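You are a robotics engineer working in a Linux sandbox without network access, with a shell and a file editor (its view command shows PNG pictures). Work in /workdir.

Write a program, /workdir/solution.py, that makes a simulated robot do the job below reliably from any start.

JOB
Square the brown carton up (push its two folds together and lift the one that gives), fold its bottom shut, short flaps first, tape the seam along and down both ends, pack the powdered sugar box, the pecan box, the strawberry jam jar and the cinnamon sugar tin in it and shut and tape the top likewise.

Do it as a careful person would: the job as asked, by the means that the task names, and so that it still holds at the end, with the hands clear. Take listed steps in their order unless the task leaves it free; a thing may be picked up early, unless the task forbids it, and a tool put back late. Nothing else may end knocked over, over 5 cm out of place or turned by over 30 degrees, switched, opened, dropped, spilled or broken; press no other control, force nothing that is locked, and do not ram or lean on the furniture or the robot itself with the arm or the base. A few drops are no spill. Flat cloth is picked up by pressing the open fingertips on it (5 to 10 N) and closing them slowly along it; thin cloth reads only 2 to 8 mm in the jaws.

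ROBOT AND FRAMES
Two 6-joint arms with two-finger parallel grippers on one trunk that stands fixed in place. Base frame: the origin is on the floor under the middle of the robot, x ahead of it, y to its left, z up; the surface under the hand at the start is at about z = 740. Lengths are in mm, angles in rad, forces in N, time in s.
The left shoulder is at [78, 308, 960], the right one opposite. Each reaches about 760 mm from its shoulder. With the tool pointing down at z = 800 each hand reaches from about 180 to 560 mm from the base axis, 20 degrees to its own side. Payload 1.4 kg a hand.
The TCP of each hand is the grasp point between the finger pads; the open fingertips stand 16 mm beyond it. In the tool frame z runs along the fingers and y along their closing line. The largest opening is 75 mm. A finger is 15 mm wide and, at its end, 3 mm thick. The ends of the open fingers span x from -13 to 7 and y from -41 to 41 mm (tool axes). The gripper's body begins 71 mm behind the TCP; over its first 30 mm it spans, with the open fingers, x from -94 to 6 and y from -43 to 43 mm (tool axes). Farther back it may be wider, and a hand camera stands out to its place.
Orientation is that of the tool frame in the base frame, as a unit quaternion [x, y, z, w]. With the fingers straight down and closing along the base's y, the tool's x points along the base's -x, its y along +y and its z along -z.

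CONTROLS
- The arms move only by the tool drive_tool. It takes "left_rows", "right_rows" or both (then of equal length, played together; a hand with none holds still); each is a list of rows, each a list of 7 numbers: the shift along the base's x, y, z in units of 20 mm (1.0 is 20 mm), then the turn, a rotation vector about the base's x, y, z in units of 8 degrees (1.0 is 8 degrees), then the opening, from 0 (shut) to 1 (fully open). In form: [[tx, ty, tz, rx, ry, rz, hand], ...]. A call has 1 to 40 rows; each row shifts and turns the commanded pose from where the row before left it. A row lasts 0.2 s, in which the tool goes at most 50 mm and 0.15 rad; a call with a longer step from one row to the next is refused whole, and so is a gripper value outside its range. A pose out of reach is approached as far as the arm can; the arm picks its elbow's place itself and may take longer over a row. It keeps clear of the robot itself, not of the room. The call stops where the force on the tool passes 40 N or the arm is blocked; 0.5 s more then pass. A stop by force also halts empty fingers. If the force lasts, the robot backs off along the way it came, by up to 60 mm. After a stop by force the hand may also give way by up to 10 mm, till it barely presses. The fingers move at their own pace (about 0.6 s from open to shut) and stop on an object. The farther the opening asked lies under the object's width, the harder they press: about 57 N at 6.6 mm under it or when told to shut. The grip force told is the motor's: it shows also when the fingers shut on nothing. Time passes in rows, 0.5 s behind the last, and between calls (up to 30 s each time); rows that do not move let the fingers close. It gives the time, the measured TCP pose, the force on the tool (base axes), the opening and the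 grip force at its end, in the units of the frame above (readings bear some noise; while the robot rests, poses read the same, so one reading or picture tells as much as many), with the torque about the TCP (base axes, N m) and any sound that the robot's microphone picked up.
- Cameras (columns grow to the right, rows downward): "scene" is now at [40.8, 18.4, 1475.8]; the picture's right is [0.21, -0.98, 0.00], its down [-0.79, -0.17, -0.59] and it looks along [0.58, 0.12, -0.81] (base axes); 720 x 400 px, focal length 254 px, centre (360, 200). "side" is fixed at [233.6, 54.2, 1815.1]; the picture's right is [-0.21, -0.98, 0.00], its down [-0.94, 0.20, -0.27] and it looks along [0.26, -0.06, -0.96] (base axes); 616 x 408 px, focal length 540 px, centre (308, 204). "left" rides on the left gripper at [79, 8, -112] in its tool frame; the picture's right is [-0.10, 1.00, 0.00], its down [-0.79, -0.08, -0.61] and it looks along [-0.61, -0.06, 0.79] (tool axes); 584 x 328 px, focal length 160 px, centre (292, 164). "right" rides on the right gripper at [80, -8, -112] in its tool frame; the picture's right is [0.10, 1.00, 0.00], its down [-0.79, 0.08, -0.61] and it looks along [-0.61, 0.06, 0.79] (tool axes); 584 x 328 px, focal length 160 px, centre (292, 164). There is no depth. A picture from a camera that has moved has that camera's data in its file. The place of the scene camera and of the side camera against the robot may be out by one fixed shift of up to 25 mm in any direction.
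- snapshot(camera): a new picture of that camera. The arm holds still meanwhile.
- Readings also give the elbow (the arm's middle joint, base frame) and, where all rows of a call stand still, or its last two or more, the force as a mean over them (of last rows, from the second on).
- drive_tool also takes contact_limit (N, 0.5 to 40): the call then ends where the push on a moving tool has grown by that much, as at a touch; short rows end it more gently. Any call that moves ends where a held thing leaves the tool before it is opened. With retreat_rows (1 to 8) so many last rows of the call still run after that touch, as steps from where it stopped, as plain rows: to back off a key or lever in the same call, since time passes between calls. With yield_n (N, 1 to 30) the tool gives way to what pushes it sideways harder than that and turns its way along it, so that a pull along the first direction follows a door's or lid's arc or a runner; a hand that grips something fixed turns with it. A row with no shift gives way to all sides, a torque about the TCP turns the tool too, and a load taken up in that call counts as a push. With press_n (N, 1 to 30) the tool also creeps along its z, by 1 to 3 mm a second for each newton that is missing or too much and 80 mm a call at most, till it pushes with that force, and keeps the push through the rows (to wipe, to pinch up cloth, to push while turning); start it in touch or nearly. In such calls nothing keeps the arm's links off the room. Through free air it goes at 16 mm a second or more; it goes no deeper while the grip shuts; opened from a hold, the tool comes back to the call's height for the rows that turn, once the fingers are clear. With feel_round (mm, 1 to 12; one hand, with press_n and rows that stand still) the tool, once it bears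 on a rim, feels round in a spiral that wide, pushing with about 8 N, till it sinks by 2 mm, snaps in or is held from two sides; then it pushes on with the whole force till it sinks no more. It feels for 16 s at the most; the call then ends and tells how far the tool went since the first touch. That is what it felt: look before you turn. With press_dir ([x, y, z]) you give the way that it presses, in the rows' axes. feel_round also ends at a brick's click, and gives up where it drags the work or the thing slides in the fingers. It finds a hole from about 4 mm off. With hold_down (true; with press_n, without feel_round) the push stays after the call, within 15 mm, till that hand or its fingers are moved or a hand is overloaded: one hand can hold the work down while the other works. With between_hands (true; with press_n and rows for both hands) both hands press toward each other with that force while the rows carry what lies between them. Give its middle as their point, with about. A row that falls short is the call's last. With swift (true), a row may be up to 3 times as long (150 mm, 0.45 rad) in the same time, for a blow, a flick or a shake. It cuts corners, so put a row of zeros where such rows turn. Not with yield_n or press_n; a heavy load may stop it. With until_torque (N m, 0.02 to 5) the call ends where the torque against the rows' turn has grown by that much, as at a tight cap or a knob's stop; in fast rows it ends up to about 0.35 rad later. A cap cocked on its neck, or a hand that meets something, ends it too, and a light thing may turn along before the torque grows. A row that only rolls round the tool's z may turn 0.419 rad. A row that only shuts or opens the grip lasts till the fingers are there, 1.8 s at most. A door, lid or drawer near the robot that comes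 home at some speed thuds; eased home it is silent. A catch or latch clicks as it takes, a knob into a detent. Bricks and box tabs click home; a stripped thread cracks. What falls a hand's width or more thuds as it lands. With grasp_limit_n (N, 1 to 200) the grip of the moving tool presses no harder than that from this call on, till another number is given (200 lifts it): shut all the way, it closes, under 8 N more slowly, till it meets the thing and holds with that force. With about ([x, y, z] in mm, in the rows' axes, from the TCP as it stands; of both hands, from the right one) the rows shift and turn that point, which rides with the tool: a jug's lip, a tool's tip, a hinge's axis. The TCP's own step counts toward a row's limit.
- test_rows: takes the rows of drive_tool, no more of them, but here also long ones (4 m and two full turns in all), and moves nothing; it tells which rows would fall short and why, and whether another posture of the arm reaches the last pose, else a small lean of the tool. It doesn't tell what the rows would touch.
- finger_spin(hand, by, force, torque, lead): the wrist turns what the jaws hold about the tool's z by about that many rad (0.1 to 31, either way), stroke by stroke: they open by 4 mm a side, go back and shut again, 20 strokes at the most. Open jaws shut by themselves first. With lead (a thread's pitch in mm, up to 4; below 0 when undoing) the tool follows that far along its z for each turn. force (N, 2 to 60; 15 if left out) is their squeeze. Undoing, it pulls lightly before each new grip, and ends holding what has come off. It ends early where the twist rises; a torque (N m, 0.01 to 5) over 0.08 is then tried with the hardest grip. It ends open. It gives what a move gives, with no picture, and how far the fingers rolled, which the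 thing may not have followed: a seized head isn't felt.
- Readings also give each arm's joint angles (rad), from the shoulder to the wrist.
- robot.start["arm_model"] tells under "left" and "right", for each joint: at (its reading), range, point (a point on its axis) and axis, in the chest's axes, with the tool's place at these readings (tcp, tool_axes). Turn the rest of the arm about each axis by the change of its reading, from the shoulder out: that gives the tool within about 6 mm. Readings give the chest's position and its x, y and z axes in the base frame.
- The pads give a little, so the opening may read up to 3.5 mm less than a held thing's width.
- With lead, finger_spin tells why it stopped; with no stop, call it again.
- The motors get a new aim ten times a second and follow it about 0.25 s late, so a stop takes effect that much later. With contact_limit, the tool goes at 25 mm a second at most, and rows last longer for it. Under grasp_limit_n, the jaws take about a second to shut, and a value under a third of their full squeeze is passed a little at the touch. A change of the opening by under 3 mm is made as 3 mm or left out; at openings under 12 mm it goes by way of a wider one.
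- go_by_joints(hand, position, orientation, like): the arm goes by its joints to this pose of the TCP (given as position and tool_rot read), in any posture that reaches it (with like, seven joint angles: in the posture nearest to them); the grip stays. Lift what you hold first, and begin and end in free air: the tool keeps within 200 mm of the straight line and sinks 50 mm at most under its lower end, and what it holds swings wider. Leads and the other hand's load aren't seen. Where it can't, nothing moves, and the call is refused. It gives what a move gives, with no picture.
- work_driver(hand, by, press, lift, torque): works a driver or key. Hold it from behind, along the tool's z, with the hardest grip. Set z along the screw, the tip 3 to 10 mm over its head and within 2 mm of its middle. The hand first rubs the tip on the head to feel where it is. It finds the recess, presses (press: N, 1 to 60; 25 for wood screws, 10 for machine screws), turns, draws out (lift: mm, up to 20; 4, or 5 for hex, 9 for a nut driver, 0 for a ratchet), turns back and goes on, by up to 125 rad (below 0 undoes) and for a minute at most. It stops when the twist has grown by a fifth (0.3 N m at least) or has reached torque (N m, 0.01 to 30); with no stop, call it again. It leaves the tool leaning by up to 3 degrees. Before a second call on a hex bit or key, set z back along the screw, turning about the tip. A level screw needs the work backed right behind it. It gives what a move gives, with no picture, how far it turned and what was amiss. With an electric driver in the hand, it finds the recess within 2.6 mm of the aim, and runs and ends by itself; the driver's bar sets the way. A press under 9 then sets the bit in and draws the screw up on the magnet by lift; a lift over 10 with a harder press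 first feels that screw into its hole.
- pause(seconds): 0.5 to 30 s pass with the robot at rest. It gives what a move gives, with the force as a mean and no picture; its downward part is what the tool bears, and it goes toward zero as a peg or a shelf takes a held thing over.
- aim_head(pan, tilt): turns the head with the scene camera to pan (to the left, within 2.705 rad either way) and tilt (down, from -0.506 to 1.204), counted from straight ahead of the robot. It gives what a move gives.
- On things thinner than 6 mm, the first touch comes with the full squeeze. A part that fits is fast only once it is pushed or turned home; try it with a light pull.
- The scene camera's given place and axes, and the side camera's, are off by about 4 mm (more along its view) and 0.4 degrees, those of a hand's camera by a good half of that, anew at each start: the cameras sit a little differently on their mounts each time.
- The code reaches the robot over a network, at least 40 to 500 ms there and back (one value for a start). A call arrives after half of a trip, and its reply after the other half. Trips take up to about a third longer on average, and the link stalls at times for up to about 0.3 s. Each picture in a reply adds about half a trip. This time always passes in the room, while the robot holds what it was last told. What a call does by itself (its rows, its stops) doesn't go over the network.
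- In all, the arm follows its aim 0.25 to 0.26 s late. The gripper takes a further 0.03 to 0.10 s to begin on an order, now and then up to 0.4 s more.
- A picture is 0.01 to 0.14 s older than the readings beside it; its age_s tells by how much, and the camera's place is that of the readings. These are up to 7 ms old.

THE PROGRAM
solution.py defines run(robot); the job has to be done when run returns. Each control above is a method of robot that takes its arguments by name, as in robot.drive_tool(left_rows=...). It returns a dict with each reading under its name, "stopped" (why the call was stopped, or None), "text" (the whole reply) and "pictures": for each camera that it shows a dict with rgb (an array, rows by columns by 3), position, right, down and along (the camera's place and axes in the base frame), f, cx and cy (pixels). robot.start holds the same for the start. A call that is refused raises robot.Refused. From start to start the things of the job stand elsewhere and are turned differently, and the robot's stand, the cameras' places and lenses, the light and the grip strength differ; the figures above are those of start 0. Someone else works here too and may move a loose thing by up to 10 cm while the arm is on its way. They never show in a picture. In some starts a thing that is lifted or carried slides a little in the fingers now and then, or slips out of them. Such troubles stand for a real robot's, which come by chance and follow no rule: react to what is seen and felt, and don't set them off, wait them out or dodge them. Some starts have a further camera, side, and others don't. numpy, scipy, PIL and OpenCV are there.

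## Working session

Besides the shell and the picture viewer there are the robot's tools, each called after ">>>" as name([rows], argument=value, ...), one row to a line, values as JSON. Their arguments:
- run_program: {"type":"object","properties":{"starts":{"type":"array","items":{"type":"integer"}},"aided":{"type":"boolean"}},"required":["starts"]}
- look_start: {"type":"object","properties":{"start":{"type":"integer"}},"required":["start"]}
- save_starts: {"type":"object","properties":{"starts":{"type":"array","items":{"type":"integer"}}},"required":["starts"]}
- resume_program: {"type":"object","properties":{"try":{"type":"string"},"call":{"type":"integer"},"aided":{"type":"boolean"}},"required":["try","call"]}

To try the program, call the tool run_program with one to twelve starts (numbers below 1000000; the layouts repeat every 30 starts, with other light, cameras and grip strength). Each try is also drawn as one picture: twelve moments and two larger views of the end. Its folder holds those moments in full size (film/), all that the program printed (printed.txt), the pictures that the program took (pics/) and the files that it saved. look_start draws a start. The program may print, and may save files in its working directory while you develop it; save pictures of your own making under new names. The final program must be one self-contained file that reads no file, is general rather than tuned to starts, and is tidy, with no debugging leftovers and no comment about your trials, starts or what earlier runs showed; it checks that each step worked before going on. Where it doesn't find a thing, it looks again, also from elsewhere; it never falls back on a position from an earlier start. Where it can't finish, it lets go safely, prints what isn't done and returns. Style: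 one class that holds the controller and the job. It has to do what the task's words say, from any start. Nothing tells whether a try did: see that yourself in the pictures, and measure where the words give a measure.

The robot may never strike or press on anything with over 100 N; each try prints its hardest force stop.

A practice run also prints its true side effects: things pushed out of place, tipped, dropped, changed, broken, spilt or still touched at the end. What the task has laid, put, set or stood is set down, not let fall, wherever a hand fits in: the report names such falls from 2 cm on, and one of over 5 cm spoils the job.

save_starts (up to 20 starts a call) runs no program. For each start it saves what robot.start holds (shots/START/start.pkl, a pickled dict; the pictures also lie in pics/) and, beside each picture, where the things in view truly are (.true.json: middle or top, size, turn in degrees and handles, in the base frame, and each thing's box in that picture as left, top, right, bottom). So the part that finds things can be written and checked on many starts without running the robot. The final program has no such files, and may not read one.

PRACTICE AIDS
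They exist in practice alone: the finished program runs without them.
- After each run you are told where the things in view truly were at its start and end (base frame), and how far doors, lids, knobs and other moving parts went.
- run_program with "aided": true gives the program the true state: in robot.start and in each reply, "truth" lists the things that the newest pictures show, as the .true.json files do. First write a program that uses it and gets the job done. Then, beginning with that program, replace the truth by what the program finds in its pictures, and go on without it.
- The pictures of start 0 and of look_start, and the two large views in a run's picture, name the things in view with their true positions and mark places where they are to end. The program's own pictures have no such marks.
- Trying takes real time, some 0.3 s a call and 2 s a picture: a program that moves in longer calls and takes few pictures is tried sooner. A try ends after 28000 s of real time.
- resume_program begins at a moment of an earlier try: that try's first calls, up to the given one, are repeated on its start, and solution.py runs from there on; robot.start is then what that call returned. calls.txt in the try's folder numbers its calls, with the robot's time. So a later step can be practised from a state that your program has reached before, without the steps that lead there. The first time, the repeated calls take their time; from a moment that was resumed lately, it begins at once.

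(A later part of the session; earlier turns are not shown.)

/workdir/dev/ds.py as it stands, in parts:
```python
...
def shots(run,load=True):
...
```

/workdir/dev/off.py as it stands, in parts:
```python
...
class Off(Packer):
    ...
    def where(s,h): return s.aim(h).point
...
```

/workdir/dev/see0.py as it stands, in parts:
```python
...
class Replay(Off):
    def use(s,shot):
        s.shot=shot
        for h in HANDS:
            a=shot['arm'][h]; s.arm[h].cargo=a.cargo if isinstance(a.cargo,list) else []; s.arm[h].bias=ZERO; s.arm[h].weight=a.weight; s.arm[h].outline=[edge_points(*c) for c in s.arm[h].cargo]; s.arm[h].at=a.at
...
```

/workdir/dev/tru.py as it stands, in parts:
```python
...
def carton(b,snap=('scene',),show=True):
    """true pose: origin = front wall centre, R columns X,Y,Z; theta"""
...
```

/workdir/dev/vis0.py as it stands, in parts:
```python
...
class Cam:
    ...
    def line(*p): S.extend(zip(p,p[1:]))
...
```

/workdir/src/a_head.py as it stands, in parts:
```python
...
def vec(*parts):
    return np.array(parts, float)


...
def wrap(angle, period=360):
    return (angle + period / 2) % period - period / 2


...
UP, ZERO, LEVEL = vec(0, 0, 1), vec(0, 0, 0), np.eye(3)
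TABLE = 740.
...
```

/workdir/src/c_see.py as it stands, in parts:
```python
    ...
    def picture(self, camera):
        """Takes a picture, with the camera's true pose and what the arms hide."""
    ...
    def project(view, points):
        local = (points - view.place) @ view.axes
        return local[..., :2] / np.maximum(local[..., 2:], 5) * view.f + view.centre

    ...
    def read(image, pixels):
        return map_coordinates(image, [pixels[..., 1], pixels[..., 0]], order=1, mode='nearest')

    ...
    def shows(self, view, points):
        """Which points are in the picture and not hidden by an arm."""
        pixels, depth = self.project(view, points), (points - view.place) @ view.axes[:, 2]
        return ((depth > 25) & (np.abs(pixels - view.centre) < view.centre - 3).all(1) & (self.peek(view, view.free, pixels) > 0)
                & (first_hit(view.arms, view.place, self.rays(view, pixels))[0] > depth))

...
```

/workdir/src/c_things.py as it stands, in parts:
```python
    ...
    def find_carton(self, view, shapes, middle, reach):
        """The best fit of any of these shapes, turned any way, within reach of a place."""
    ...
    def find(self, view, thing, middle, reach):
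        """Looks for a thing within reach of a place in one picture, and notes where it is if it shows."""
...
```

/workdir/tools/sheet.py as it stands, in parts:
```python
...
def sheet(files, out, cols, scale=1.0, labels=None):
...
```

```bash
cd /workdir && cat dev/aid.py tools/mk2.sh tools/lg.sh dev/off.py dev/see0.py dev/t11.py
```

```text
# ======================= practice harness (never part of the final program)
import pickle, glob, sys, time, os, json
np.set_printoptions(precision=0, suppress=True, linewidth=200)
CFG = dict(stop=None, pics=True, vision=False)
NAMES = {'powdered sugar box': 'sugar', 'pecan box': 'pecan', 'strawberry jam jar': 'jar', 'cinnamon sugar tin': 'tin'}
def true_carton(T, th0=2.):
    """R, O (front wall centre), theta, flap angles by true name"""
    th = th0
    for k, f in (('left wall', lambda v: v), ('right wall', lambda v: v), ('back wall', lambda v: 180 - v)):
        if k in T: th = f(T[k]['now']); break
    u = vec(cos(th), 0, sin(th)); n = vec(-sin(th), 0, cos(th))
    W = {'front': vec(0, 0, 0), 'left': vec(-100, 0, 1.9) + 70 * u + 1.9 * n, 'right': vec(100, 0, 1.9) + 70 * u - 1.9 * n, 'back': vec(0, 0, 3.8) + 140 * u}
    M = []; Q = []
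    if 'carton' in T and T['carton']['size'][2] < 10: M.append(vec(0, 0, 0)); Q.append(T['carton']['centre'])
    for w, c in W.items():
        if w + ' wall' in T: M.append(c); Q.append(T[w + ' wall']['centre'])
        for e, s in (('bottom', -1), ('top', 1)):
            t = T.get(f'{w} {e} flap')
            if t: M.append(c + vec(0, s * (55.6 if w in ('front', 'back') else 51.8), 0)); Q.append(t['pivot'])
    if len(M) < 3: return None
    M = np.array(M); Q = np.array(Q, float)
    if np.linalg.svd(M - M.mean(0))[1][1] < 20: return None
    R = Rotation.align_vectors(Q - Q.mean(0), M - M.mean(0))[0].as_matrix(); O = Q.mean(0) - R @ M.mean(0)
    return dict(R=R, O=O, th=th, c=O + R @ (vec(0, 0, 1.9) + 70 * u), W={w: O + R @ c for w, c in W.items()}, fl={k[:-5]: t['now'] for k, t in T.items() if 'flap' in k})
def as_record(t, old=None):
    R, th = t['R'], t['th']
    if abs(R[2, 1]) > .7:
        X = R[:, 0] * np.sign(R[:, 0] @ rot_z(old.yaw if old is not None else -80)[:, 0]); yaw = atan2(X[1], X[0]); C = rot_z(yaw); end = 'top' if R[2, 1] > 0 else 'bottom'
        loc = {w: C.T @ (p - t['c']) for w, p in t['W'].items()}
        who = dict(left=min(loc, key=lambda w: loc[w][0]), right=max(loc, key=lambda w: loc[w][0]), near=min(loc, key=lambda w: loc[w][1]), far=max(loc, key=lambda w: loc[w][1]))
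        d = loc[who['far']] - loc[who['near']]
        fl = {k: t['fl'].get(f'{w} {end}', old.flaps[k] if old is not None and old.hinge else 0) for k, w in who.items()}
        return Record(foot=vec(*t['c'][:2], TABLE), yaw=yaw, shear=atan2(d[1], d[0]), hinge=HINGE_INVERTED if t['c'][2] > 835 else HINGE_UPRIGHT, flaps=fl)
    X = R[:, 0] * np.sign(-R[1, 0]); low = min(('front', 'back'), key=lambda w: t['W'][w][2])
    return Record(foot=vec(*t['W'][low][:2], TABLE), yaw=atan2(X[1], X[0]), shear=th, hinge=0, flaps={})
class Dev(Packer):
    def __init__(s, robot):
        super().__init__(robot); s.n = 0; s.k = 0; s.rips = 0; s.th = 2.; s.T = {}; s.t0 = time.time()
        if robot.start['t'] > 0:
            for f in sorted(glob.glob('/workdir/runs/*/marks.json'), reverse=True):
                hit = [m for m in json.load(open(f)) if -.01 < robot.start['t'] - m[0] < 6 and np.abs(vec(*m[1], *m[2]) - vec(*robot.start['left_position'], *robot.start['right_position'])).max() < 3]
                if hit: s.__dict__.update(pickle.load(open(f[:-10] + f'state{hit[-1][3]}.pkl', 'rb'))); s.k = CFG.get('k', s.k); s.choose_spot(); break
            else: raise SystemExit(f'no state {robot.start["t"]} {robot.start["left_position"]} {robot.start["right_position"]}')
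        for a in s.arm.values():
            if not isinstance(a.cargo, list): a.cargo = []; a.outline = []
        s.logf = open('log.txt', 'w'); s.marks = []; s.shots = []; s.truths = robot.start.get('truth') or []
    def log(s, *a): print(*a, file=s.logf, flush=True)
    def truth(s): return {t['name'].replace('brown carton ', '').replace('brown ', ''): t for t in s.truths}
    def state(s):
        t = true_carton(s.truth(), s.th)
        if not t: return ''
        s.th = t['th']; r = as_record(t); R = t['R']; tilt = max(min(abs(R[2, i]), np.sqrt(max(0, 1 - R[2, i] ** 2))) for i in range(3))
        return f"| c {t['c'][0]:.0f},{t['c'][1]:.0f},{t['c'][2] - 740:.0f} yaw {r.yaw:.0f} th {r.shear:.0f} " + (f"up {np.round(R[2] * 100).astype(int).tolist()} " if tilt > .015 else '') + ' '.join(f"{k[0]}{k.split()[1][0].upper()}={v:.0f}" for k, v in sorted(t['fl'].items(), key=lambda x: x[0].split()[::-1]) if abs(v) > 1.5)
    def felt(s, h):
        a = s.arm[h]; q = s.joints(h); qc = s.solve(h, *a.command)[0]; f, sag = s.lag(h, q, np.radians(a.push) * STIFFNESS)
        tau = STIFFNESS * np.radians(qc - q - a.trim - a.slack * f - sag)
        if a.weight: tau = tau - s.torques(h, q, UP * a.weight[0], a.weight[1])
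        J = np.array([s.torques(h, q, e, a.at) for e in LEVEL]); W = 1 / (STIFFNESS * np.radians(f))
        return np.linalg.lstsq((J * W).T, tau * W, rcond=None)[0]
    def call(s, control, **kw):
        r = super().call(control, **kw); s.n += 1
        if r.get('truth') is not None: s.truths = r['truth']
        f = sys._getframe(1)
        while f.f_code.co_name in ('play', 'go', 'step', 'call', 'picture'): f = f.f_back
        who = f.f_code.co_name + (':' + f.f_back.f_code.co_name if f.f_code.co_name in ('travel', 'settle', 'park') else f':{f.f_lineno - f.f_code.co_firstlineno}')
        if control == 'snapshot':
            s.shots.append(dict(n=s.n, cam=kw['camera'], who=who, step=s.k, truth=s.truth(), pic={k: v for k, v in r['pictures'][kw['camera']].items() if k != 'rgb'}, carton=pickle.loads(pickle.dumps(s.carton)),
                                q={h: s.joints(h) for h in HANDS}, arm={h: pickle.loads(pickle.dumps(s.arm[h])) for h in HANDS}, read={h: s.reading(h) for h in HANDS}, w={h: s.width(h) for h in HANDS}, head=s.reply.get('head pan, tilt')))
        if control == 'drive_tool':
            C = rot_z(s.carton.yaw) if s.carton else LEVEL; o = ''
            for h in HANDS:
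                if h + '_rows' in kw and not who.startswith('travel') or r['stopped']:
                    p = C.T @ (s.where(h) - s.carton.foot) if s.carton else s.where(h)
                    o += f"{h[0]}({p[0]:.0f},{p[1]:.0f},{p[2]:.0f}) e{C.T @ (s.where(h) - s.aim(h).point)} F{np.round(C.T @ s.felt(h), 0)} w{s.width(h):.0f} ".replace('. ', ' ').replace('.]', ']').replace('  ', ' ').replace('[ ', '[').replace('-0 ', '0 ').replace('-0]', '0]')
            g = s.truth().get('red tape gun')
            if g and s.gun and s.gun.held and o and s.carton:
                G = s.reading('right')[1] @ GUN_TOOL.T; u = unit(vec(*g['handles'][0]) - g['centre']); u0 = unit(vec(-94, -17, 0))
                G = Rotation.align_vectors([u, G[:, 2]], [u0, UP], [10, 1])[0].as_matrix(); t = true_carton(s.truth(), s.th); c = as_record(t) if t else s.carton
                o += f"R{rot_z(c.yaw).T @ (g['centre'] + G @ (ROLLER - vec(0, 0, 29)) - c.foot) - UP * (c.hinge + 6)} ".replace('.', '')
            for k, v in NAMES.items():
                t = s.truth().get(k)
                if t and v == getattr(s, 'current', None) and s.k == 8: o += f"{v}{C.T @ (vec(*t['centre']) - s.carton.foot)} h{t['foot_top_z'][0] - 740:.0f},{t['foot_top_z'][1] - t['foot_top_z'][0]:.0f} ".replace('.', '')
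            extra = [l[:170] for l in r['text'].split('\n') if not l.startswith(('t:', 'left_', 'right_', 'chest', 'head', 'left joints', 'right joints', 'stop'))] + ([r['stopped'][:110]] if r['stopped'] else [])
            if r['stopped'] and 'left the tool' not in r['stopped'] or 'out of reach' in r['text']: s.bad = getattr(s, 'bad', 0) + 1
            if not who.startswith('settle') or extra: s.log(f"#{s.n} {who} {o}{s.state()}", *[' >>' + e for e in extra if e])
            if getattr(s, 'bad', 0) > CFG.get('bad', 3): s.bad = 0; raise RuntimeError('too many stops')
        return r
    def mark(s):
        st = {k: v for k, v in s.__dict__.items() if k not in ('robot', 'reply', 'logf', 'marks', 'shots', 'truths', 'shapes', 't0')}
        pickle.dump(st, open(f'state{s.n}.pkl', 'wb')); r = s.reply
        s.marks.append([r['t'], list(r['left_position']), list(r['right_position']), s.n]); json.dump(s.marks, open('marks.json', 'w')); pickle.dump(s.shots, open('shots.pkl', 'wb'))
    def choose(s, hand, options, *a, **k):
        b = super().choose(hand, options, *a, **k); f = sys._getframe(1)
        if not any(k in g.f_code.co_name for g in (f, f.f_back) for k in ('rate_', 'better_', 'choose_relay')): s.log(f'   {f.f_code.co_name} {b[0]:.0f} {b[1]}')
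        return b
    def work(s):
        steps = s.steps(); out = []
        try:
            while s.k < len(steps) and s.k != CFG['stop']:
                name, step = steps[s.k]; s.log(f'== {s.k} {name} (call {s.n})'); out.append(f'{s.k}@{s.n}')
                step(); s.k += 1; s.mark()
        except RuntimeError as e: print('FAILED', e); s.log('FAILED', e)
        finally: pickle.dump(s.shots, open('shots.pkl', 'wb'))
        print(*out, f'end@{s.n} real {time.time() - s.t0:.0f}s', s.state())
class Aided(Dev):
    def survey(s):
        s.call('aim_head', pan=-.25, tilt=.95); s.call('snapshot', camera='scene'); s.sync(); T = s.truth()
        s.things = {v: Record(foot=vec(*T[k]['centre'][:2], T[k]['foot_top_z'][0]), yaw=T[k]['yaw'], size=vec(*T[k]['size']), held=False) for k, v in NAMES.items()}
        s.tray = Record(foot=vec(*np.mean([t.foot[:2] for t in s.things.values()], 0), TABLE), yaw=s.things['pecan'].yaw, size=vec(204, 204, 13), held=False)
        s.edge = float(EDGES[int(np.argmin(np.linalg.norm(np.array(EDGES)[:, :2] - s.carton.foot[:2], axis=1)))][2])
        s.go(40, by_joints=True, right=way(vec(400, -540, 960), tool(-20, 15, 160))); s.call('snapshot', camera='right'); g = s.truth()['red tape gun']
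        s.gun = Record(foot=vec(*g['centre'][:2], TABLE), yaw=g['yaw'], held=False); s.log('gun', s.gun); s.call('snapshot', camera='scene')
    def sync(s):
        t = true_carton(s.truth(), s.th)
        if t: s.th = t['th']; s.carton = as_record(t, s.carton)
    def look(s, *hands, **k):
        for c in (*(hands if CFG['pics'] else ()), *(['scene'] if CFG['pics'] or not hands else [])): s.call('snapshot', camera=c)
        s.sync(); g = s.truth().get('red tape gun')
        if 'right' in hands and s.gun.held and g:
            G = s.reading('right')[1] @ GUN_TOOL.T; u = unit(vec(*g['handles'][0]) - g['centre']); u0 = unit(vec(-94, -17, 0))
            G = Rotation.align_vectors([u, G[:, 2]], [u0, UP], [10, 1])[0].as_matrix()
            s.arm['right'].bias = s.arm['right'].bias + g['centre'] + G @ (ROLLER - vec(0, 0, 29)) - s.where('right')
    def return_gun(s):
        s.arm['right'].bias = ZERO; super().return_gun()
    def look_at(s, thing, hand):
        if CFG['pics']: s.call('snapshot', camera=hand)
        T = s.truth()
        if thing is not s.gun: s.log('   at', thing.foot)
        if thing is s.gun:
            g = T.get('red tape gun')
            if g: thing.foot = vec(*g['centre'][:2], TABLE); thing.yaw = g['yaw']; s.log('   gun', thing.foot, thing.yaw)
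        for k, v in NAMES.items():
            if s.things[v] is thing and k in T: thing.foot = vec(*T[k]['centre'][:2], T[k]['foot_top_z'][0]); thing.yaw = T[k]['yaw']
def run(robot):
    (Dev if CFG['vision'] else Aided)(robot).work()
#!/bin/bash
# mk2.sh [python statement for CFG] [extra files]
cd /workdir; cfg="$1"; shift; cat src/*.py dev/edges.py dev/aid.py "$@" > solution.py; echo "CFG.update($cfg)" >> solution.py; python3 -m pyflakes solution.py 2>/dev/null | grep -v "imported but\|redefinition"; python3 -c "import ast;ast.parse(open('solution.py').read())"
#!/bin/bash
# lg.sh run start from to : log lines of calls from..to without travels
awk -v a=${3:-0} -v b=${4:-99999} '/^#/{n=substr($1,2)+0} n>=a&&n<=b' /workdir/runs/$1_start$2/log.txt | grep -v "travel:[a-z_]* |[^>]*$" | cut -c1-${5:-190}
"""offline: a Packer on an ideal robot in one of the saved layouts"""
import sys,glob,json,pickle,time
sys.path.insert(0,'/workdir/dev')
import lays
exec(''.join(open(f).read() for f in sorted(glob.glob('/workdir/src/*.py'))))
exec(open('/workdir/dev/edges.py').read())
np.set_printoptions(precision=0,suppress=True,linewidth=200)
NAMES={'powdered sugar box':'sugar','pecan box':'pecan','strawberry jam jar':'jar','cinnamon sugar tin':'tin'}
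class Fake:
    Refused=KeyError
    def __init__(s,st): s.start=pickle.load(open(f'/workdir/shots/{st}/start.pkl','rb'))
class Off(Packer):
    def __init__(s,st,verbose=False):
        super().__init__(Fake(st)); L=lays.layout(st); s.verbose=verbose; s.stage=''
        s.carton=Record(foot=L['O'],yaw=L['Y'],shear=2,hinge=0,flaps=STRAIGHT,under=STRAIGHT,taped=False); s.edge=EDGES[st][2]
        for t in s.things: t.foot=vec(*L['items'][t.name]['centre'][:2],744); t.yaw=L['items'][t.name]['yaw']
        s.tray.foot,s.tray.yaw=L['tray'][:2]
        G=json.load(open('/workdir/dev/guns.json')) if glob.glob('/workdir/dev/guns.json') else {}
        g=L['gun'] or (str(st) in G and (vec(*G[str(st)][:2],740),G[str(st)][2])) or (vec(s.edge+215,L['O'][1]-340,740),8); s.gun.foot,s.gun.yaw=g[:2]; s.choose_spot()
        for h in HANDS: sd=s.arm[h].side; s.arm[h].q=s.posture(h,way(vec(330,440*sd,970),tool(20*sd,20,180+20*sd)))[0]
    def where(s,h): return s.aim(h).point
    def settle(s,*a): pass
    def holds(s,*a): return True
    def log(s,*a): pass
    def look(s,*a,**k): pass
    def look_at(s,*a,**k): pass
    def take_over(s,h):
        if not hasattr(s.arm[h],'q'): super().take_over(h)
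    def play(s,plan,rest,squeeze):
        f=sys._getframe(1)
        while f.f_code.co_name in ('play','go','step'): f=f.f_back
        trav=f.f_code.co_name=='travel'
        if trav: f=f.f_back
        n=len(next(iter(plan.values()))); mg={h:99 for h in plan}; cl={h:(99,'') for h in plan}; hh=99
        for i in sorted({*range(0,n,2),n-1}):
            for h,st in plan.items(): a=s.arm[h]; a.q,a.grip,a.force,a.at=st[i]
            for h in plan:
                a=s.arm[h]; mg[h]=min(mg[h],s.rate(h,[s.aim(h)])); o=HANDS[h=='left']
                cl[h]=min(cl[h],min((s.clearance(h,a.q,max(a.grip,50*bool(a.cargo)),[b]),f'room{j}') for j,b in enumerate(s.room(False,s.gun if 'gun' in f.f_code.co_name else f.f_locals.get('thing'))) if j),(s.clearance(h,a.q,a.grip,s.room(False)[:1],25)+5,'table'),(s.clearance(h,a.q,max(a.grip,50*bool(a.cargo)),s.carton_blocks() if trav else s.plates(),0 if trav or 'pack_thing'==f.f_code.co_name else 30),'carton'),(s.clearance(h,a.q,a.grip,s.hand_blocks(o)),'hand'))
        bad=any(mg[h]<4 or cl[h][0]<6 for h in plan)
        if s.verbose or bad: print(f"   {f.f_code.co_name}:{f.f_lineno-f.f_code.co_firstlineno}{'T' if trav else ''} n{n}",*[f'{h[0]} ik {mg[h]:.0f} {cl[h][1]} {cl[h][0]:.0f};' for h in plan])
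        return True
    def plates(s):
        c=s.carton
        if not c.hinge: return [block(ZERO,LEVEL,(0,0,0),(1,1,1))]
        A=rot_z(c.yaw); top=c.hinge+6+FLAP*max(0,cos(max(c.flaps['near'],c.flaps['far'])))
        return [block(c.foot,A,(-102,g*70,0),(102,g*74,top-6)) for g in (1,-1)]+[block(c.foot,A,(g*100,-70,0),(g*104,70,c.hinge+2+FLAP*(c.flaps['left']+c.flaps['right']<5)*('pack' in s.stage))) for g in (1,-1)]
"""offline perception test bed"""
exec(open('/workdir/dev/off.py').read())
exec(open('/workdir/dev/aid.py').read().split('class Dev')[0])
import ds; sys.path.insert(0,'/workdir/tools'); from sheet import sheet
np.set_printoptions(precision=1,suppress=True,linewidth=200)
class Replay(Off):
    def use(s,shot):
        s.shot=shot
        for h in HANDS:
            a=shot['arm'][h]; s.arm[h].cargo=a.cargo if isinstance(a.cargo,list) else []; s.arm[h].bias=ZERO; s.arm[h].weight=a.weight; s.arm[h].outline=[edge_points(*c) for c in s.arm[h].cargo]; s.arm[h].at=a.at
    def call(s,control,**k): return {'pictures':{k['camera']:{**s.shot['pic'],'rgb':cv2.imread(s.shot['file'])[...,::-1]}}}
    def reading(s,h): return s.shot['read'][h] if hasattr(s,'shot') else super().reading(h)
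    def joints(s,h): return s.shot['q'][h]-getattr(s.shot['arm'][h],'offset',0)+s.arm[h].offset if hasattr(s,'shot') else super().joints(h)
    def width(s,h): return s.shot['w'][h]
def dataset(run):
    S=ds.shots(run,False); fl={}; th=2.
    for s in S:
        t=s['t']=true_carton(s['truth'],th)
        if not t: continue
        th=t['th']; fl.update(t['fl']); R=t['R']; W=dict(left='left',right='right',near='front',far='back')
        s['tube']=(t['c'],np.column_stack([R[:,0],R[:,2],-R[:,1]]),th,*({k:fl.get(f'{w} {e}',0) for k,w in W.items()} for e in ('bottom','top')))
    return S
def show(P,view,plates,sc=1,box=None,spacing=6,im=None,col=(0,255,0)):
    if im is None: im=cv2.resize(cv2.imread(P.shot['file']),None,fx=sc,fy=sc,interpolation=cv2.INTER_CUBIC)
    m=P.contours(view,plates)
    for p in m.pixels: cv2.circle(im,tuple(np.int32(((p+.5)*sc-.5)*8)),6,col,-1,cv2.LINE_AA,3)
    if box and len(m.pixels):
        c=np.int32(np.clip(m.pixels.mean(0)*sc,np.array(box)/2,np.array(im.shape[1::-1])-np.array(box)/2)); im=im[c[1]-box[1]//2:c[1]+box[1]//2,c[0]-box[0]//2:c[0]+box[0]//2]
    return im
def rec(s,old=None):
    t=s['t']; r=as_record(t,old); tb=s['tube']; r.taped=False
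    if r.hinge:
        R=t['R']; C=rot_z(r.yaw); loc={w:C.T@(p-t['c']) for w,p in t['W'].items()}; true=dict(front='near',back='far',left='left',right='right')
        who=dict(left=min(loc,key=lambda w:loc[w][0]),right=max(loc,key=lambda w:loc[w][0]),near=min(loc,key=lambda w:loc[w][1]),far=max(loc,key=lambda w:loc[w][1]))
        up,dn=(tb[4],tb[3]) if R[2,1]>0 else (tb[3],tb[4])
        r.flaps={k:up[true[w]] for k,w in who.items()}; r.under={k:dn[true[w]] for k,w in who.items()}
    else: r.flaps=dict(STRAIGHT); r.under=dict(STRAIGHT)
    r.taped=min(r.flaps.values())>88
    return r
def groups(S):
    G=[];cur={}
    for s in S:
        if not s['who'].startswith('look:') and not s['who'].startswith('survey'): cur={}; continue
        cur[s['cam']]=s
        if s['cam']=='scene': G.append(cur); cur={}
    return G
class Replay2(Replay):
    look=Packer.look
    def group(s,g): s.g=g; s.use(g['scene'])
    def call(s,control,**k): sh=s.g[k['camera']]; return {'pictures':{k['camera']:{**sh['pic'],'rgb':cv2.imread(sh['file'])[...,::-1]}}}
def diff(a,b):
    d=rot_z(b.yaw).T@(a.foot-b.foot); return np.r_[d[:2],wrap(a.yaw-b.yaw,180),a.shear-b.shear,[a.flaps[k]-b.flaps[k] for k in SIDES]]
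"""survey on start pictures"""
exec(open('/workdir/dev/see0.py').read())
np.set_printoptions(precision=0)
class St(Off):
    def call(s,c,**k): return s.robot.start
for st in map(int,sys.argv[1:]):
    P=St(st); L=lays.layout(st); t0=time.time(); v=P.picture('scene'); T={t['name']:t for t in json.load(open(f'shots/{st}/pics/000_scene.true.json'))['things']}
    e=P.find_line(v,(1,0,0),np.arange(150,420,4.),np.arange(-24,25,1.),0); l=P.find_line(v,TINTS['white'],np.arange(e[0]+300,e[0]+600,4.),[e[1]],8)
    o=f'{st} edge {e[0]:.0f},{e[1]:.0f} ({P.edge:.0f}) leaf {l[0]-e[0]:.0f}'
    f0=P.tray.foot; ok=P.find(v,P.tray,vec(480,130,740),260); sh=P.tray.foot-f0; o+=f' tray {sh[:2]} {P.seen.score:.2f}'
    for t in P.things:
        f0=t.foot; y0=t.yaw; P.find(v,t,P.tray.foot+UP*4,130); d=np.linalg.norm(t.foot-f0-sh); o+=f' {t.name[:3]} {P.seen.score:.2f}'+(f' !{d:.0f},{t.yaw-y0:.0f}' if d>6 or abs(t.yaw-y0)>5 else '')
    f0=P.gun.foot; y0=P.gun.yaw; P.find(v,P.gun,vec(480,-530,740),200); o+=f' gun {P.seen.score:.2f} {(P.gun.foot-f0-sh)[:2]} {P.gun.yaw-y0:.0f}'
    T=P.carton; f=P.find_carton(v,[T],vec(470,-250,740),220); o+=f' c {(f.carton.foot-T.foot-sh)[:2]} {f.carton.yaw-T.yaw:.0f} {f.share:.2f}'
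    print(o,f'{time.time()-t0:.0f}s')
```

```bash
cd /workdir && ls runs | tail -12 && ls runs/090_start1/ runs/090_start1/pics | head -40 && cat dev/t3.py dev/ds.py tools/sheet.py && python3 - <<'E'
import pickle,sys
exec(open('/workdir/dev/see0.py').read())
S=ds.shots('090_start21',False)
for s in S: print(s['n'],s['cam'][0],s['who'],s['step'],end=' | ')
E
```

```text
086_start0
087_start0
088_start0
089_start0
090_start1
090_start16
090_start21
090_start24
090_start26
090_start3
090_start9
091_start24
runs/090_start1/:
calls.txt
film
film.png
log.txt
marks.json
pics
printed.txt
shots.pkl
solution.py
state20.pkl
state30.pkl
state50.pkl

runs/090_start1/pics:
000_left.json
000_left.png
000_right.json
000_right.png
000_scene.json
000_scene.png
000_side.json
000_side.png
006_scene.json
006_scene.png
008_right.json
008_right.png
009_scene.json
009_scene.png
012_right.json
012_right.png
038_scene.json
038_scene.png
045_left.json
045_left.png
047_right.json
047_right.png
048_scene.json
048_scene.png
065_scene.json
exec(open('/workdir/dev/see0.py').read())
S={s['n']:s for s in dataset(sys.argv[1])}
ns=[int(x) for x in sys.argv[4:]]
sheet([S[n]['file'] for n in ns],'view/a.png',int(sys.argv[2]),float(sys.argv[3]),[f"{n} {S[n]['cam']}" for n in ns])
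"""picture datasets: shots(run) -> list of dicts with rgb"""
import pickle,glob,json,cv2,numpy as np,os
def shots(run,load=True):
    d=f'/workdir/runs/{run}'; S=pickle.load(open(d+'/shots.pkl','rb'))
    fs=sorted((f for f in glob.glob(d+'/pics/*.png') if not os.path.basename(f).startswith('000_')),key=lambda f:int(os.path.basename(f).split('_')[0]))
    fs=fs[len(fs)-len(S):]
    for s,f in zip(S,fs):
        assert s['cam'] in f,(s['cam'],f); s['file']=f; s['run']=run
        if load: s['pic']['rgb']=cv2.imread(f)[...,::-1].copy()
    return S
import sys, cv2, numpy as np
def sheet(files, out, cols, scale=1.0, labels=None):
    ims=[cv2.imread(f) if isinstance(f,str) else f for f in files]
    ims=[cv2.resize(i,None,fx=scale,fy=scale,interpolation=cv2.INTER_AREA if scale<1 else cv2.INTER_CUBIC) for i in ims]
    h=max(i.shape[0] for i in ims); w=max(i.shape[1] for i in ims)
    rows=(len(ims)+cols-1)//cols
    S=np.zeros((rows*h,cols*w,3),np.uint8)
    for k,i in enumerate(ims):
        r,c=divmod(k,cols); S[r*h:r*h+i.shape[0],c*w:c*w+i.shape[1]]=i
        if labels: cv2.putText(S,str(labels[k]),(c*w+4,r*h+16),0,0.55,(0,255,255),2)
    cv2.imwrite(out,S)
if __name__=='__main__':
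    out=sys.argv[1]; cols=int(sys.argv[2]); sc=float(sys.argv[3]); fs=sys.argv[4:]
    sheet(fs,out,cols,sc,[f.split('/')[-1][:-4] if 'shots' not in f else f.split('/')[1] for f in fs])
5 s survey:1 0 | 7 r survey:5 0 | 8 s survey:6 0 | 11 r look_at:1 0 | 31 s look:1 1 | 38 l look:1 2 | 39 r look:1 2 | 40 s look:1 2 | 52 s look:1 2 | 55 l look:1 3 | 56 s look:1 3 | 61 s look:1 3 | 65 s look:1 3 | 69 s look:1 3 | 73 r look:1 4 | 74 s look:1 4 | 82 s look:1 4 | 85 r look:1 4 | 86 s look:1 4 | 94 s look:1 4 | 97 l look:1 5 | 98 s look:1 5 | 102 s look:1 5 | 112 l look:1 5 | 113 s look:1 5 | 123 l look:1 5 | 124 s look:1 5 | 128 s look:1 5 | 131 r look_at:1 6 | 139 r look:1 6 | 140 s look:1 6 | 142 r look:1 6 | 143 s look:1 6 | 145 r look:1 6 | 146 s look:1 6 | 148 r look:1 6 | 149 s look:1 6 | 158 l look:1 6 | 159 r look:1 6 | 160 s look:1 6 | 162 r look:1 6 | 163 s look:1 6 | 166 r look:1 6 | 167 s look:1 6 | 169 r look:1 6 | 170 s look:1 6 | 178 r look:1 6 | 179 s look:1 6 | 181 r look:1 6 | 182 s look:1 6 | 184 r look:1 6 | 185 s look:1 6 | 187 r look:1 6 | 188 s look:1 6 | 198 s look:1 6 | 204 l look:1 6 | 205 r look:1 6 | 206 s look:1 6 | 211 s look:1 6 | 217 l look:1 6 | 218 r look:1 6 | 219 s look:1 6 | 224 s look:1 6 | 227 r look_at:1 6 | 237 l look:1 6 | 238 r look:1 6 | 239 s look:1 6 | 241 r look:1 6 | 242 s look:1 6 | 245 r look:1 6 | 246 s look:1 6 | 248 r look:1 6 | 249 s look:1 6 | 256 r look:1 6 | 257 s look:1 6 | 259 r look:1 6 | 260 s look:1 6 | 262 r look:1 6 | 263 s look:1 6 | 265 r look:1 6 | 266 s look:1 6 | 276 s look:1 6 | 281 l look:1 7 | 282 r look:1 7 | 283 s look:1 7 | 295 s look:1 7 | 302 l look:1 8 | 303 r look:1 8 | 304 s look:1 8 | 312 s look:1 8 | 316 l look_at:1 8 | 321 l look_at:1 8 | 336 r look_at:1 8 | 341 r look_at:1 8 | 352 r look:1 8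 | 353 s look:1 8 | 357 r look:1 8 | 358 s look:1 8 | 361 r look:1 8 | 362 s look:1 8 | 368 l look_at:1 8 | 
```

View /workdir/start0/pics/000_scene.png

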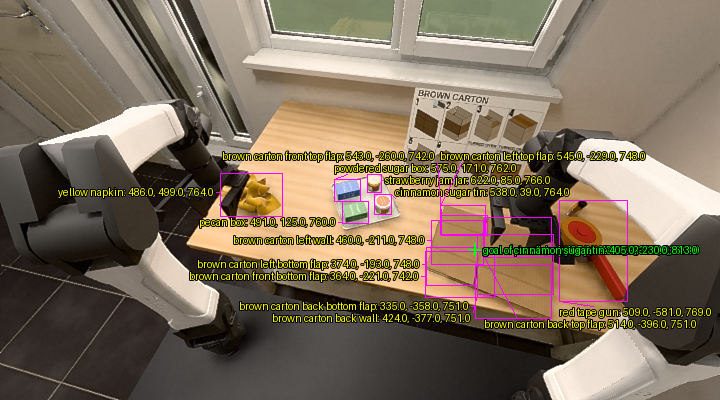

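```bash
cd /workdir && python3 dev/t3.py 090_start21 3 0.8 5 7 8 11 131 139 140 159 160 188 198 276
```

```text
(no output)
```

View /workdir/view/a.png

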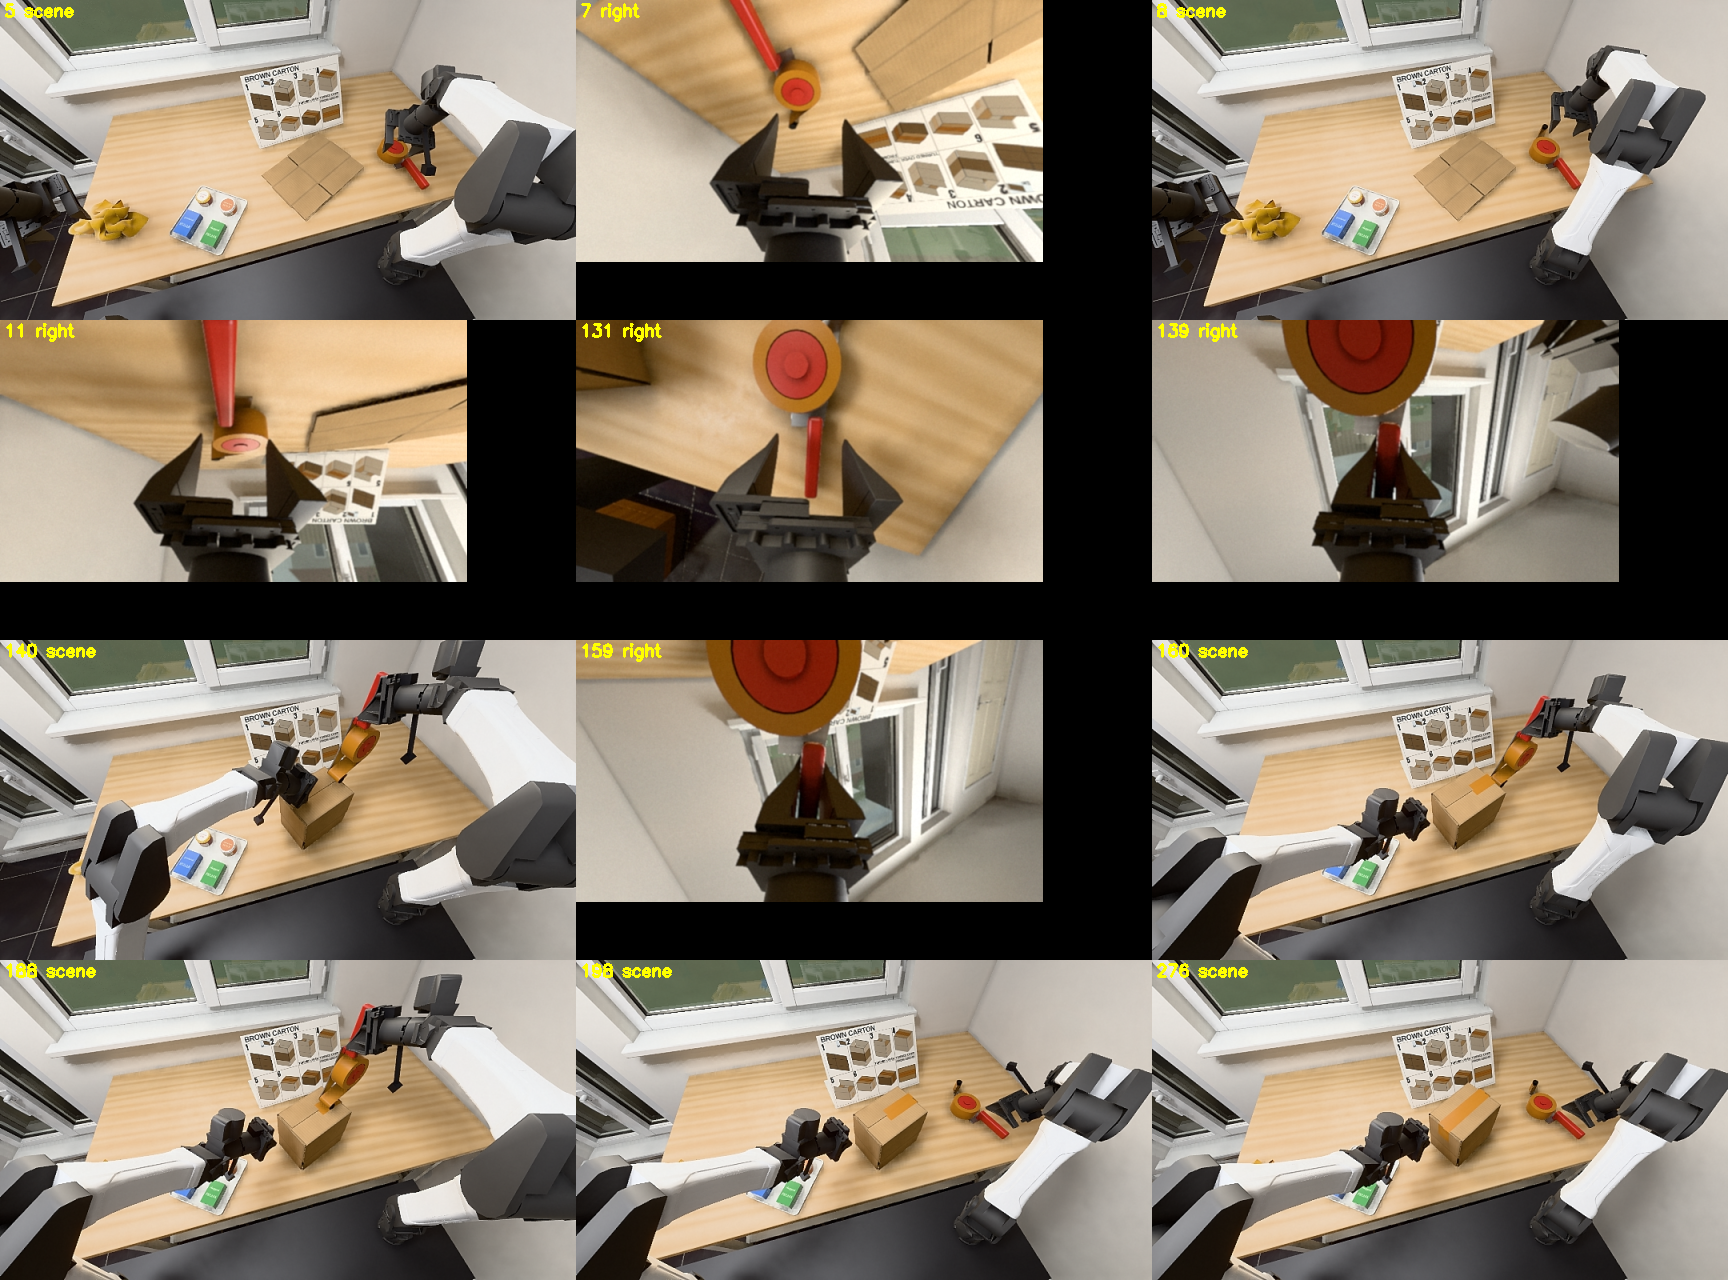

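```bash
cd /workdir && cat > dev/t12.py <<'E'
"""edge finder on start pictures"""
exec(open('/workdir/dev/see0.py').read())
class St(Off):
    def call(s,c,**k): return s.robot.start
def find_edge(self, view):
    xs, ys = np.arange(120, 560, 4.), np.arange(-520, 321, 20.)
    points = np.array([(x, y, TABLE) for x in xs for y in ys])
    warm = self.read(view.light @ np.float32((1.6, 0, -1)), self.project(view, points))
    warm = np.where(self.shows(view, points), warm, np.nan).reshape(len(xs), -1)
    level = np.nan_to_num(np.nanmedian(warm, 1))
    rises = [level[k + 2:k + 26].min() - level[k - 2] for k in range(2, len(xs) - 26)]
    return xs[2 + np.argmax(rises)], max(rises)
import warnings; warnings.simplefilter('ignore')
for st in range(30):
    P=St(st); v=P.picture('scene'); e=find_edge(P,v); print(f'{st}:{e[0]-P.edge:.0f},{e[1]:.1f}',end=' ')
print()
for r in sorted(glob.glob('runs/090_*')):
    st=int(r.split('start')[1]); S=ds.shots(r[5:],False); P=Replay(st); P.use(S[2]); v=P.picture('scene'); e=find_edge(P,v); t0=time.time(); o=f'{st} edge {e[0]-P.edge:.0f},{e[1]:.1f}'
    f0=P.tray.foot; ok=P.find(v,P.tray,vec(480,130,740),260); sh=P.tray.foot-f0; o+=f' tray {sh[:2]} {P.seen.score:.2f}'
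    for t in P.things:
        f0=t.foot; y0=t.yaw; P.find(v,t,P.tray.foot+UP*4,130); d=np.linalg.norm(t.foot-f0-sh); o+=f' {t.name[:3]} {P.seen.score:.2f}'+(f' !{d:.0f},{t.yaw-y0:.0f}' if d>6 or abs(t.yaw-y0)>5 else '')
    T=P.carton; f=P.find_carton(v,[T],vec(470,-250,740),220); o+=f' c {(f.carton.foot-T.foot-sh)[:2]} {f.carton.yaw-T.yaw:.0f} {f.share:.2f}'
    g=S[1]['truth']['red tape gun']; f0=vec(*g['centre'][:2],740); y0=g['yaw']
    P.find(v,P.gun,vec(480,-530,740),200); o+=f' gun {P.seen.score:.2f} {(P.gun.foot-f0-sh)[:2]} {wrap(P.gun.yaw-y0):.0f}'
    for k in (1,3):
        P.use(S[k]); v=P.picture('right'); P.find(v,P.gun,vec(480,-530,740) if k==1 else f0,160 if k==1 else 60); o+=f' R {P.seen.score:.2f} {(P.gun.foot-f0)[:2]} {wrap(P.gun.yaw-y0):.0f}'
    print(o,f'{time.time()-t0:.0f}s')
E
python3 dev/t12.py
```

```text
0:-56,0.6 1:-52,0.7 2:-29,0.6 3:-83,0.6 4:-59,0.5 5:-153,2.7 6:-82,0.5 7:-99,0.6 8:-57,0.6 9:-10,0.5 10:-38,0.4 11:-51,0.6 12:-56,0.6 13:-40,0.5 14:-38,0.5 15:-81,0.5 16:-27,0.5 17:-84,0.4 18:-64,0.7 19:-59,0.6 20:-66,0.6 21:-22,0.6 22:-45,0.6 23:-58,0.6 24:-57,0.6 25:-7,0.4 26:-83,0.5 27:-77,0.5 28:-5,0.4 29:-81,0.5 
1 edge -56,0.6 tray [20.6  9.7] 0.46 pow 0.56 pec 0.41 str 0.28 !9,0 cin 0.51 c [ -5.4 -15.7] 0 0.66 gun 0.69 [ -0.9 -25.4] 1 R 0.65 [ 1.5 16.3] -1 R 0.52 [8.3 9.8] -1 3s
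16 edge -27,0.7 tray [ 9.8 11.5] 0.48 pow 0.58 pec 0.53 str 0.63 cin 0.71 c [-0.1 -9.3] -1 0.66 gun 0.72 [  5.6 -18. ] 0 R 0.76 [ 6.6 -7.2] -5 R 0.48 [ 3.1 -8.3] -4 2s
21 edge -26,0.6 tray [-2.7  7.4] 0.50 pow 0.55 pec 0.45 str 0.41 cin 0.74 c [ 3.6 -5.8] 1 0.63 gun 0.72 [ 12.1 -11.6] 2 R 0.70 [ 9.3 -8.4] 6 R 0.59 [12.9 -1.5] 4 3s
24 edge -53,0.7 tray [3.9 0.6] 0.62 pow 0.55 pec 0.61 str 0.70 cin 0.77 c [-1.5  0.8] 0 0.67 gun 0.70 [1.5 2.7] 1 R 0.62 [  3.6 -10.6] 2 R 0.60 [10.7 -5. ] 1 3s
26 edge -83,0.5 tray [10.9  0.5] 0.46 pow 0.55 pec 0.43 str 0.35 cin 0.67 c [ -1.7 -10. ] -0 0.69 gun 0.69 [  3.4 -17.5] 0 R 0.63 [  8.2 -10.6] -1 R 0.44 [13.3 -9.1] -1 2s
3 edge -79,0.6 tray [11.7 10.3] 0.48 pow 0.46 pec 0.37 str 0.52 cin 0.66 c [-3.5 -4.6] -0 0.70 gun 0.69 [-0.  -6.5] 1 R 0.76 [9.  5.8] -2 R 0.63 [16.9  3. ] 0 3s
9 edge -58,0.5 tray [ 8.2 -0.9] 0.38 pow 0.45 pec 0.33 str 0.28 cin 0.49 c [-3.5 -7.8] -0 0.68 gun 0.62 [  2.  -17.1] -1 R 0.56 [ 14.8 -12.5] -0 R 0.37 [31.2 -2.1] 1 2s
```

```bash
cd /workdir && cat > dev/t13.py <<'E'
exec(open('/workdir/dev/see0.py').read())
class St(Off):
    def call(s,c,**k): return s.robot.start
ims=[]
for st in (3,5,7,9,17,21,25,0):
    P=St(st); v=P.picture('scene'); rgb=np.uint8(P.robot.start['pictures']['scene']['rgb'])[...,::-1].copy()
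    xs,ys=np.arange(900,100,-4.),np.arange(500,-700,-4.)
    px=P.project(v,np.array([[(x,y,740) for y in ys] for x in xs])).astype(np.float32)
    im=cv2.remap(rgb,px[...,0],px[...,1],cv2.INTER_LINEAR); r=int((900-P.edge)/4); cv2.line(im,(0,r),(40,r),(0,255,0),1); cv2.line(im,(0,r-100),(40,r-100),(0,255,0),1); ims.append(im)
sheet(ims,'view/a.png',4,1.2,(3,5,7,9,17,21,25,0))
E
python3 dev/t13.py; cat dev/edges.py | cut -c1-600
```

```text
EDGES = [[454, -240, 284], [504, -114, 288], [414, -271, 241], [520, -86, 331], [471, -225, 287], [489, -123, 281], [514, -141, 326], [530, -87, 339], [556, -266, 277], [487, -318, 282], [451, -147, 234], [445, -210, 275], [496, -242, 276], [404, -111, 236], [405, -114, 234], [491, -155, 337], [428, -101, 231], [508, -287, 332], [442, -270, 284], [495, -154, 283], [483, -237, 274], [431, -176, 222], [470, -240, 277], [507, -243, 286], [451, -249, 277], [411, -289, 235], [520, -248, 335], [523, -211, 333], [405, -300, 237], [499, -149, 329]]
```

View /workdir/view/a.png

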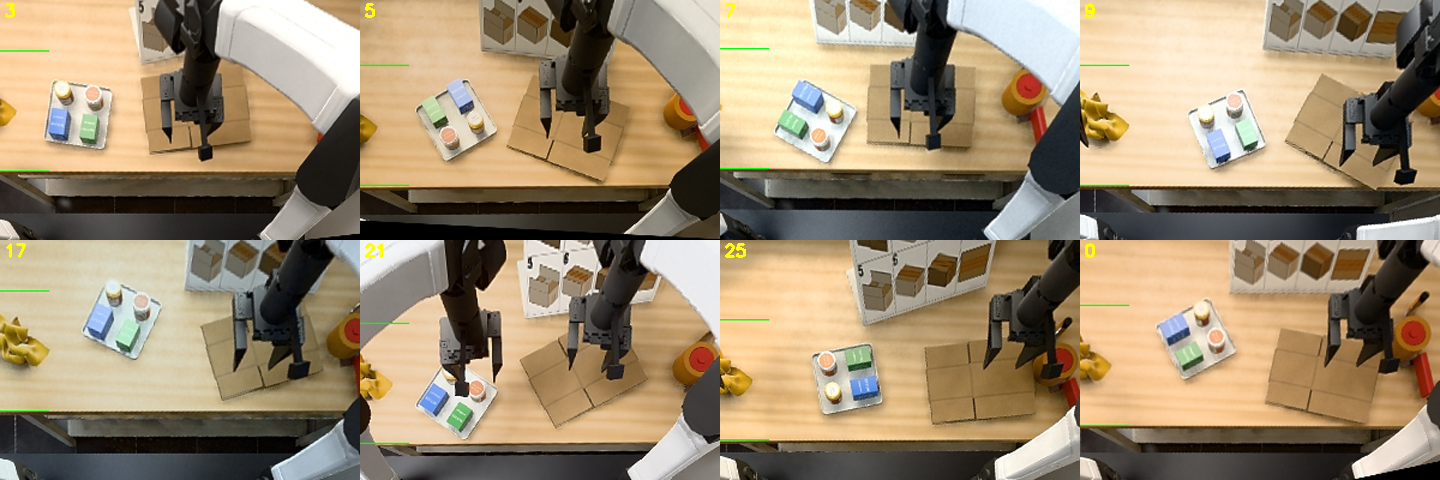

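```bash
cd /workdir && cat > /tmp/a.py <<'E'
exec(open('/workdir/dev/see0.py').read())
class St(Off):
    def call(s,c,**k): return s.robot.start
for st in (0,3):
    self=St(st); view=self.picture('scene')
    xs, ys = np.arange(160, 400, 8.), np.arange(-520, 321, 20.)
    points = np.array([(x, y, TABLE) for x in xs for y in ys])
    for t in ((1,0,0),(1,0,-1)):
        warm = self.read(view.light @ np.float32(t), self.project(view, points)).reshape(len(xs),-1)
        print(self.edge,np.round(np.median(warm,1),2).tolist())
    print(self.shows(view,points).reshape(len(xs),-1).sum(1))
E
python3 /tmp/a.py
```

```text
284 [4.739999771118164, 4.730000019073486, 4.739999771118164, 4.739999771118164, 4.599999904632568, 4.260000228881836, 4.25, 4.170000076293945, 4.610000133514404, 4.96999979019165, 4.949999809265137, 4.949999809265137, 4.949999809265137, 4.929999828338623, 4.920000076293945, 5.179999828338623, 5.679999828338623, 5.679999828338623, 5.670000076293945, 5.659999847412109, 5.659999847412109, 5.670000076293945, 5.670000076293945, 5.659999847412109, 5.659999847412109, 5.659999847412109, 5.670000076293945, 5.659999847412109, 5.659999847412109, 5.690000057220459]
284 [0.05000000074505806, 0.05000000074505806, 0.05000000074505806, 0.05999999865889549, 0.10000000149011612, 0.25999999046325684, 0.25999999046325684, 0.20000000298023224, 0.20999999344348907, 0.25999999046325684, 0.25999999046325684, 0.2800000011920929, 0.2800000011920929, 0.28999999165534973, 0.4399999976158142, 0.5699999928474426, 0.41999998688697815, 0.4399999976158142, 0.4399999976158142, 0.46000000834465027, 0.46000000834465027, 0.46000000834465027, 0.4300000071525574, 0.4399999976158142, 0.4300000071525574, 0.46000000834465027, 0.4300000071525574, 0.4399999976158142, 0.4399999976158142, 0.41999998688697815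]
[35 35 36 36 37 37 37 38 38 39 39 40 40 41 41 42 42 43 43 43 43 43 43 43 43 43 43 43 43 43]
331 [4.710000038146973, 4.71999979019165, 4.739999771118164, 4.760000228881836, 4.440000057220459, 4.289999961853027, 4.269999980926514, 4.260000228881836, 4.25, 4.21999979019165, 4.099999904632568, 4.670000076293945, 4.929999828338623, 4.920000076293945, 4.900000095367432, 4.889999866485596, 4.869999885559082, 4.829999923706055, 4.880000114440918, 4.980000019073486, 4.940000057220459, 5.179999828338623, 5.679999828338623, 5.659999847412109, 5.639999866485596, 5.639999866485596, 5.630000114440918, 5.619999885559082, 5.579999923706055, 5.489999771118164]
331 [0.03999999910593033, 0.03999999910593033, 0.03999999910593033, 0.03999999910593033, 0.1599999964237213, 0.25, 0.23999999463558197, 0.25, 0.25, 0.23000000417232513, 0.15000000596046448, 0.20000000298023224, 0.25, 0.25999999046325684, 0.25999999046325684, 0.27000001072883606, 0.2800000011920929, 0.27000001072883606, 0.25999999046325684, 0.3400000035762787, 0.5600000023841858, 0.5600000023841858, 0.38999998569488525, 0.38999998569488525, 0.41999998688697815, 0.4300000071525574, 0.41999998688697815, 0.41999998688697815, 0.4000000059604645, 0.4000000059604645]
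[34 34 34 35 35 35 35 35 36 36 36 36 37 37 37 37 38 38 38 38 38 38 38 38 36 34 34 34 33 33]
```

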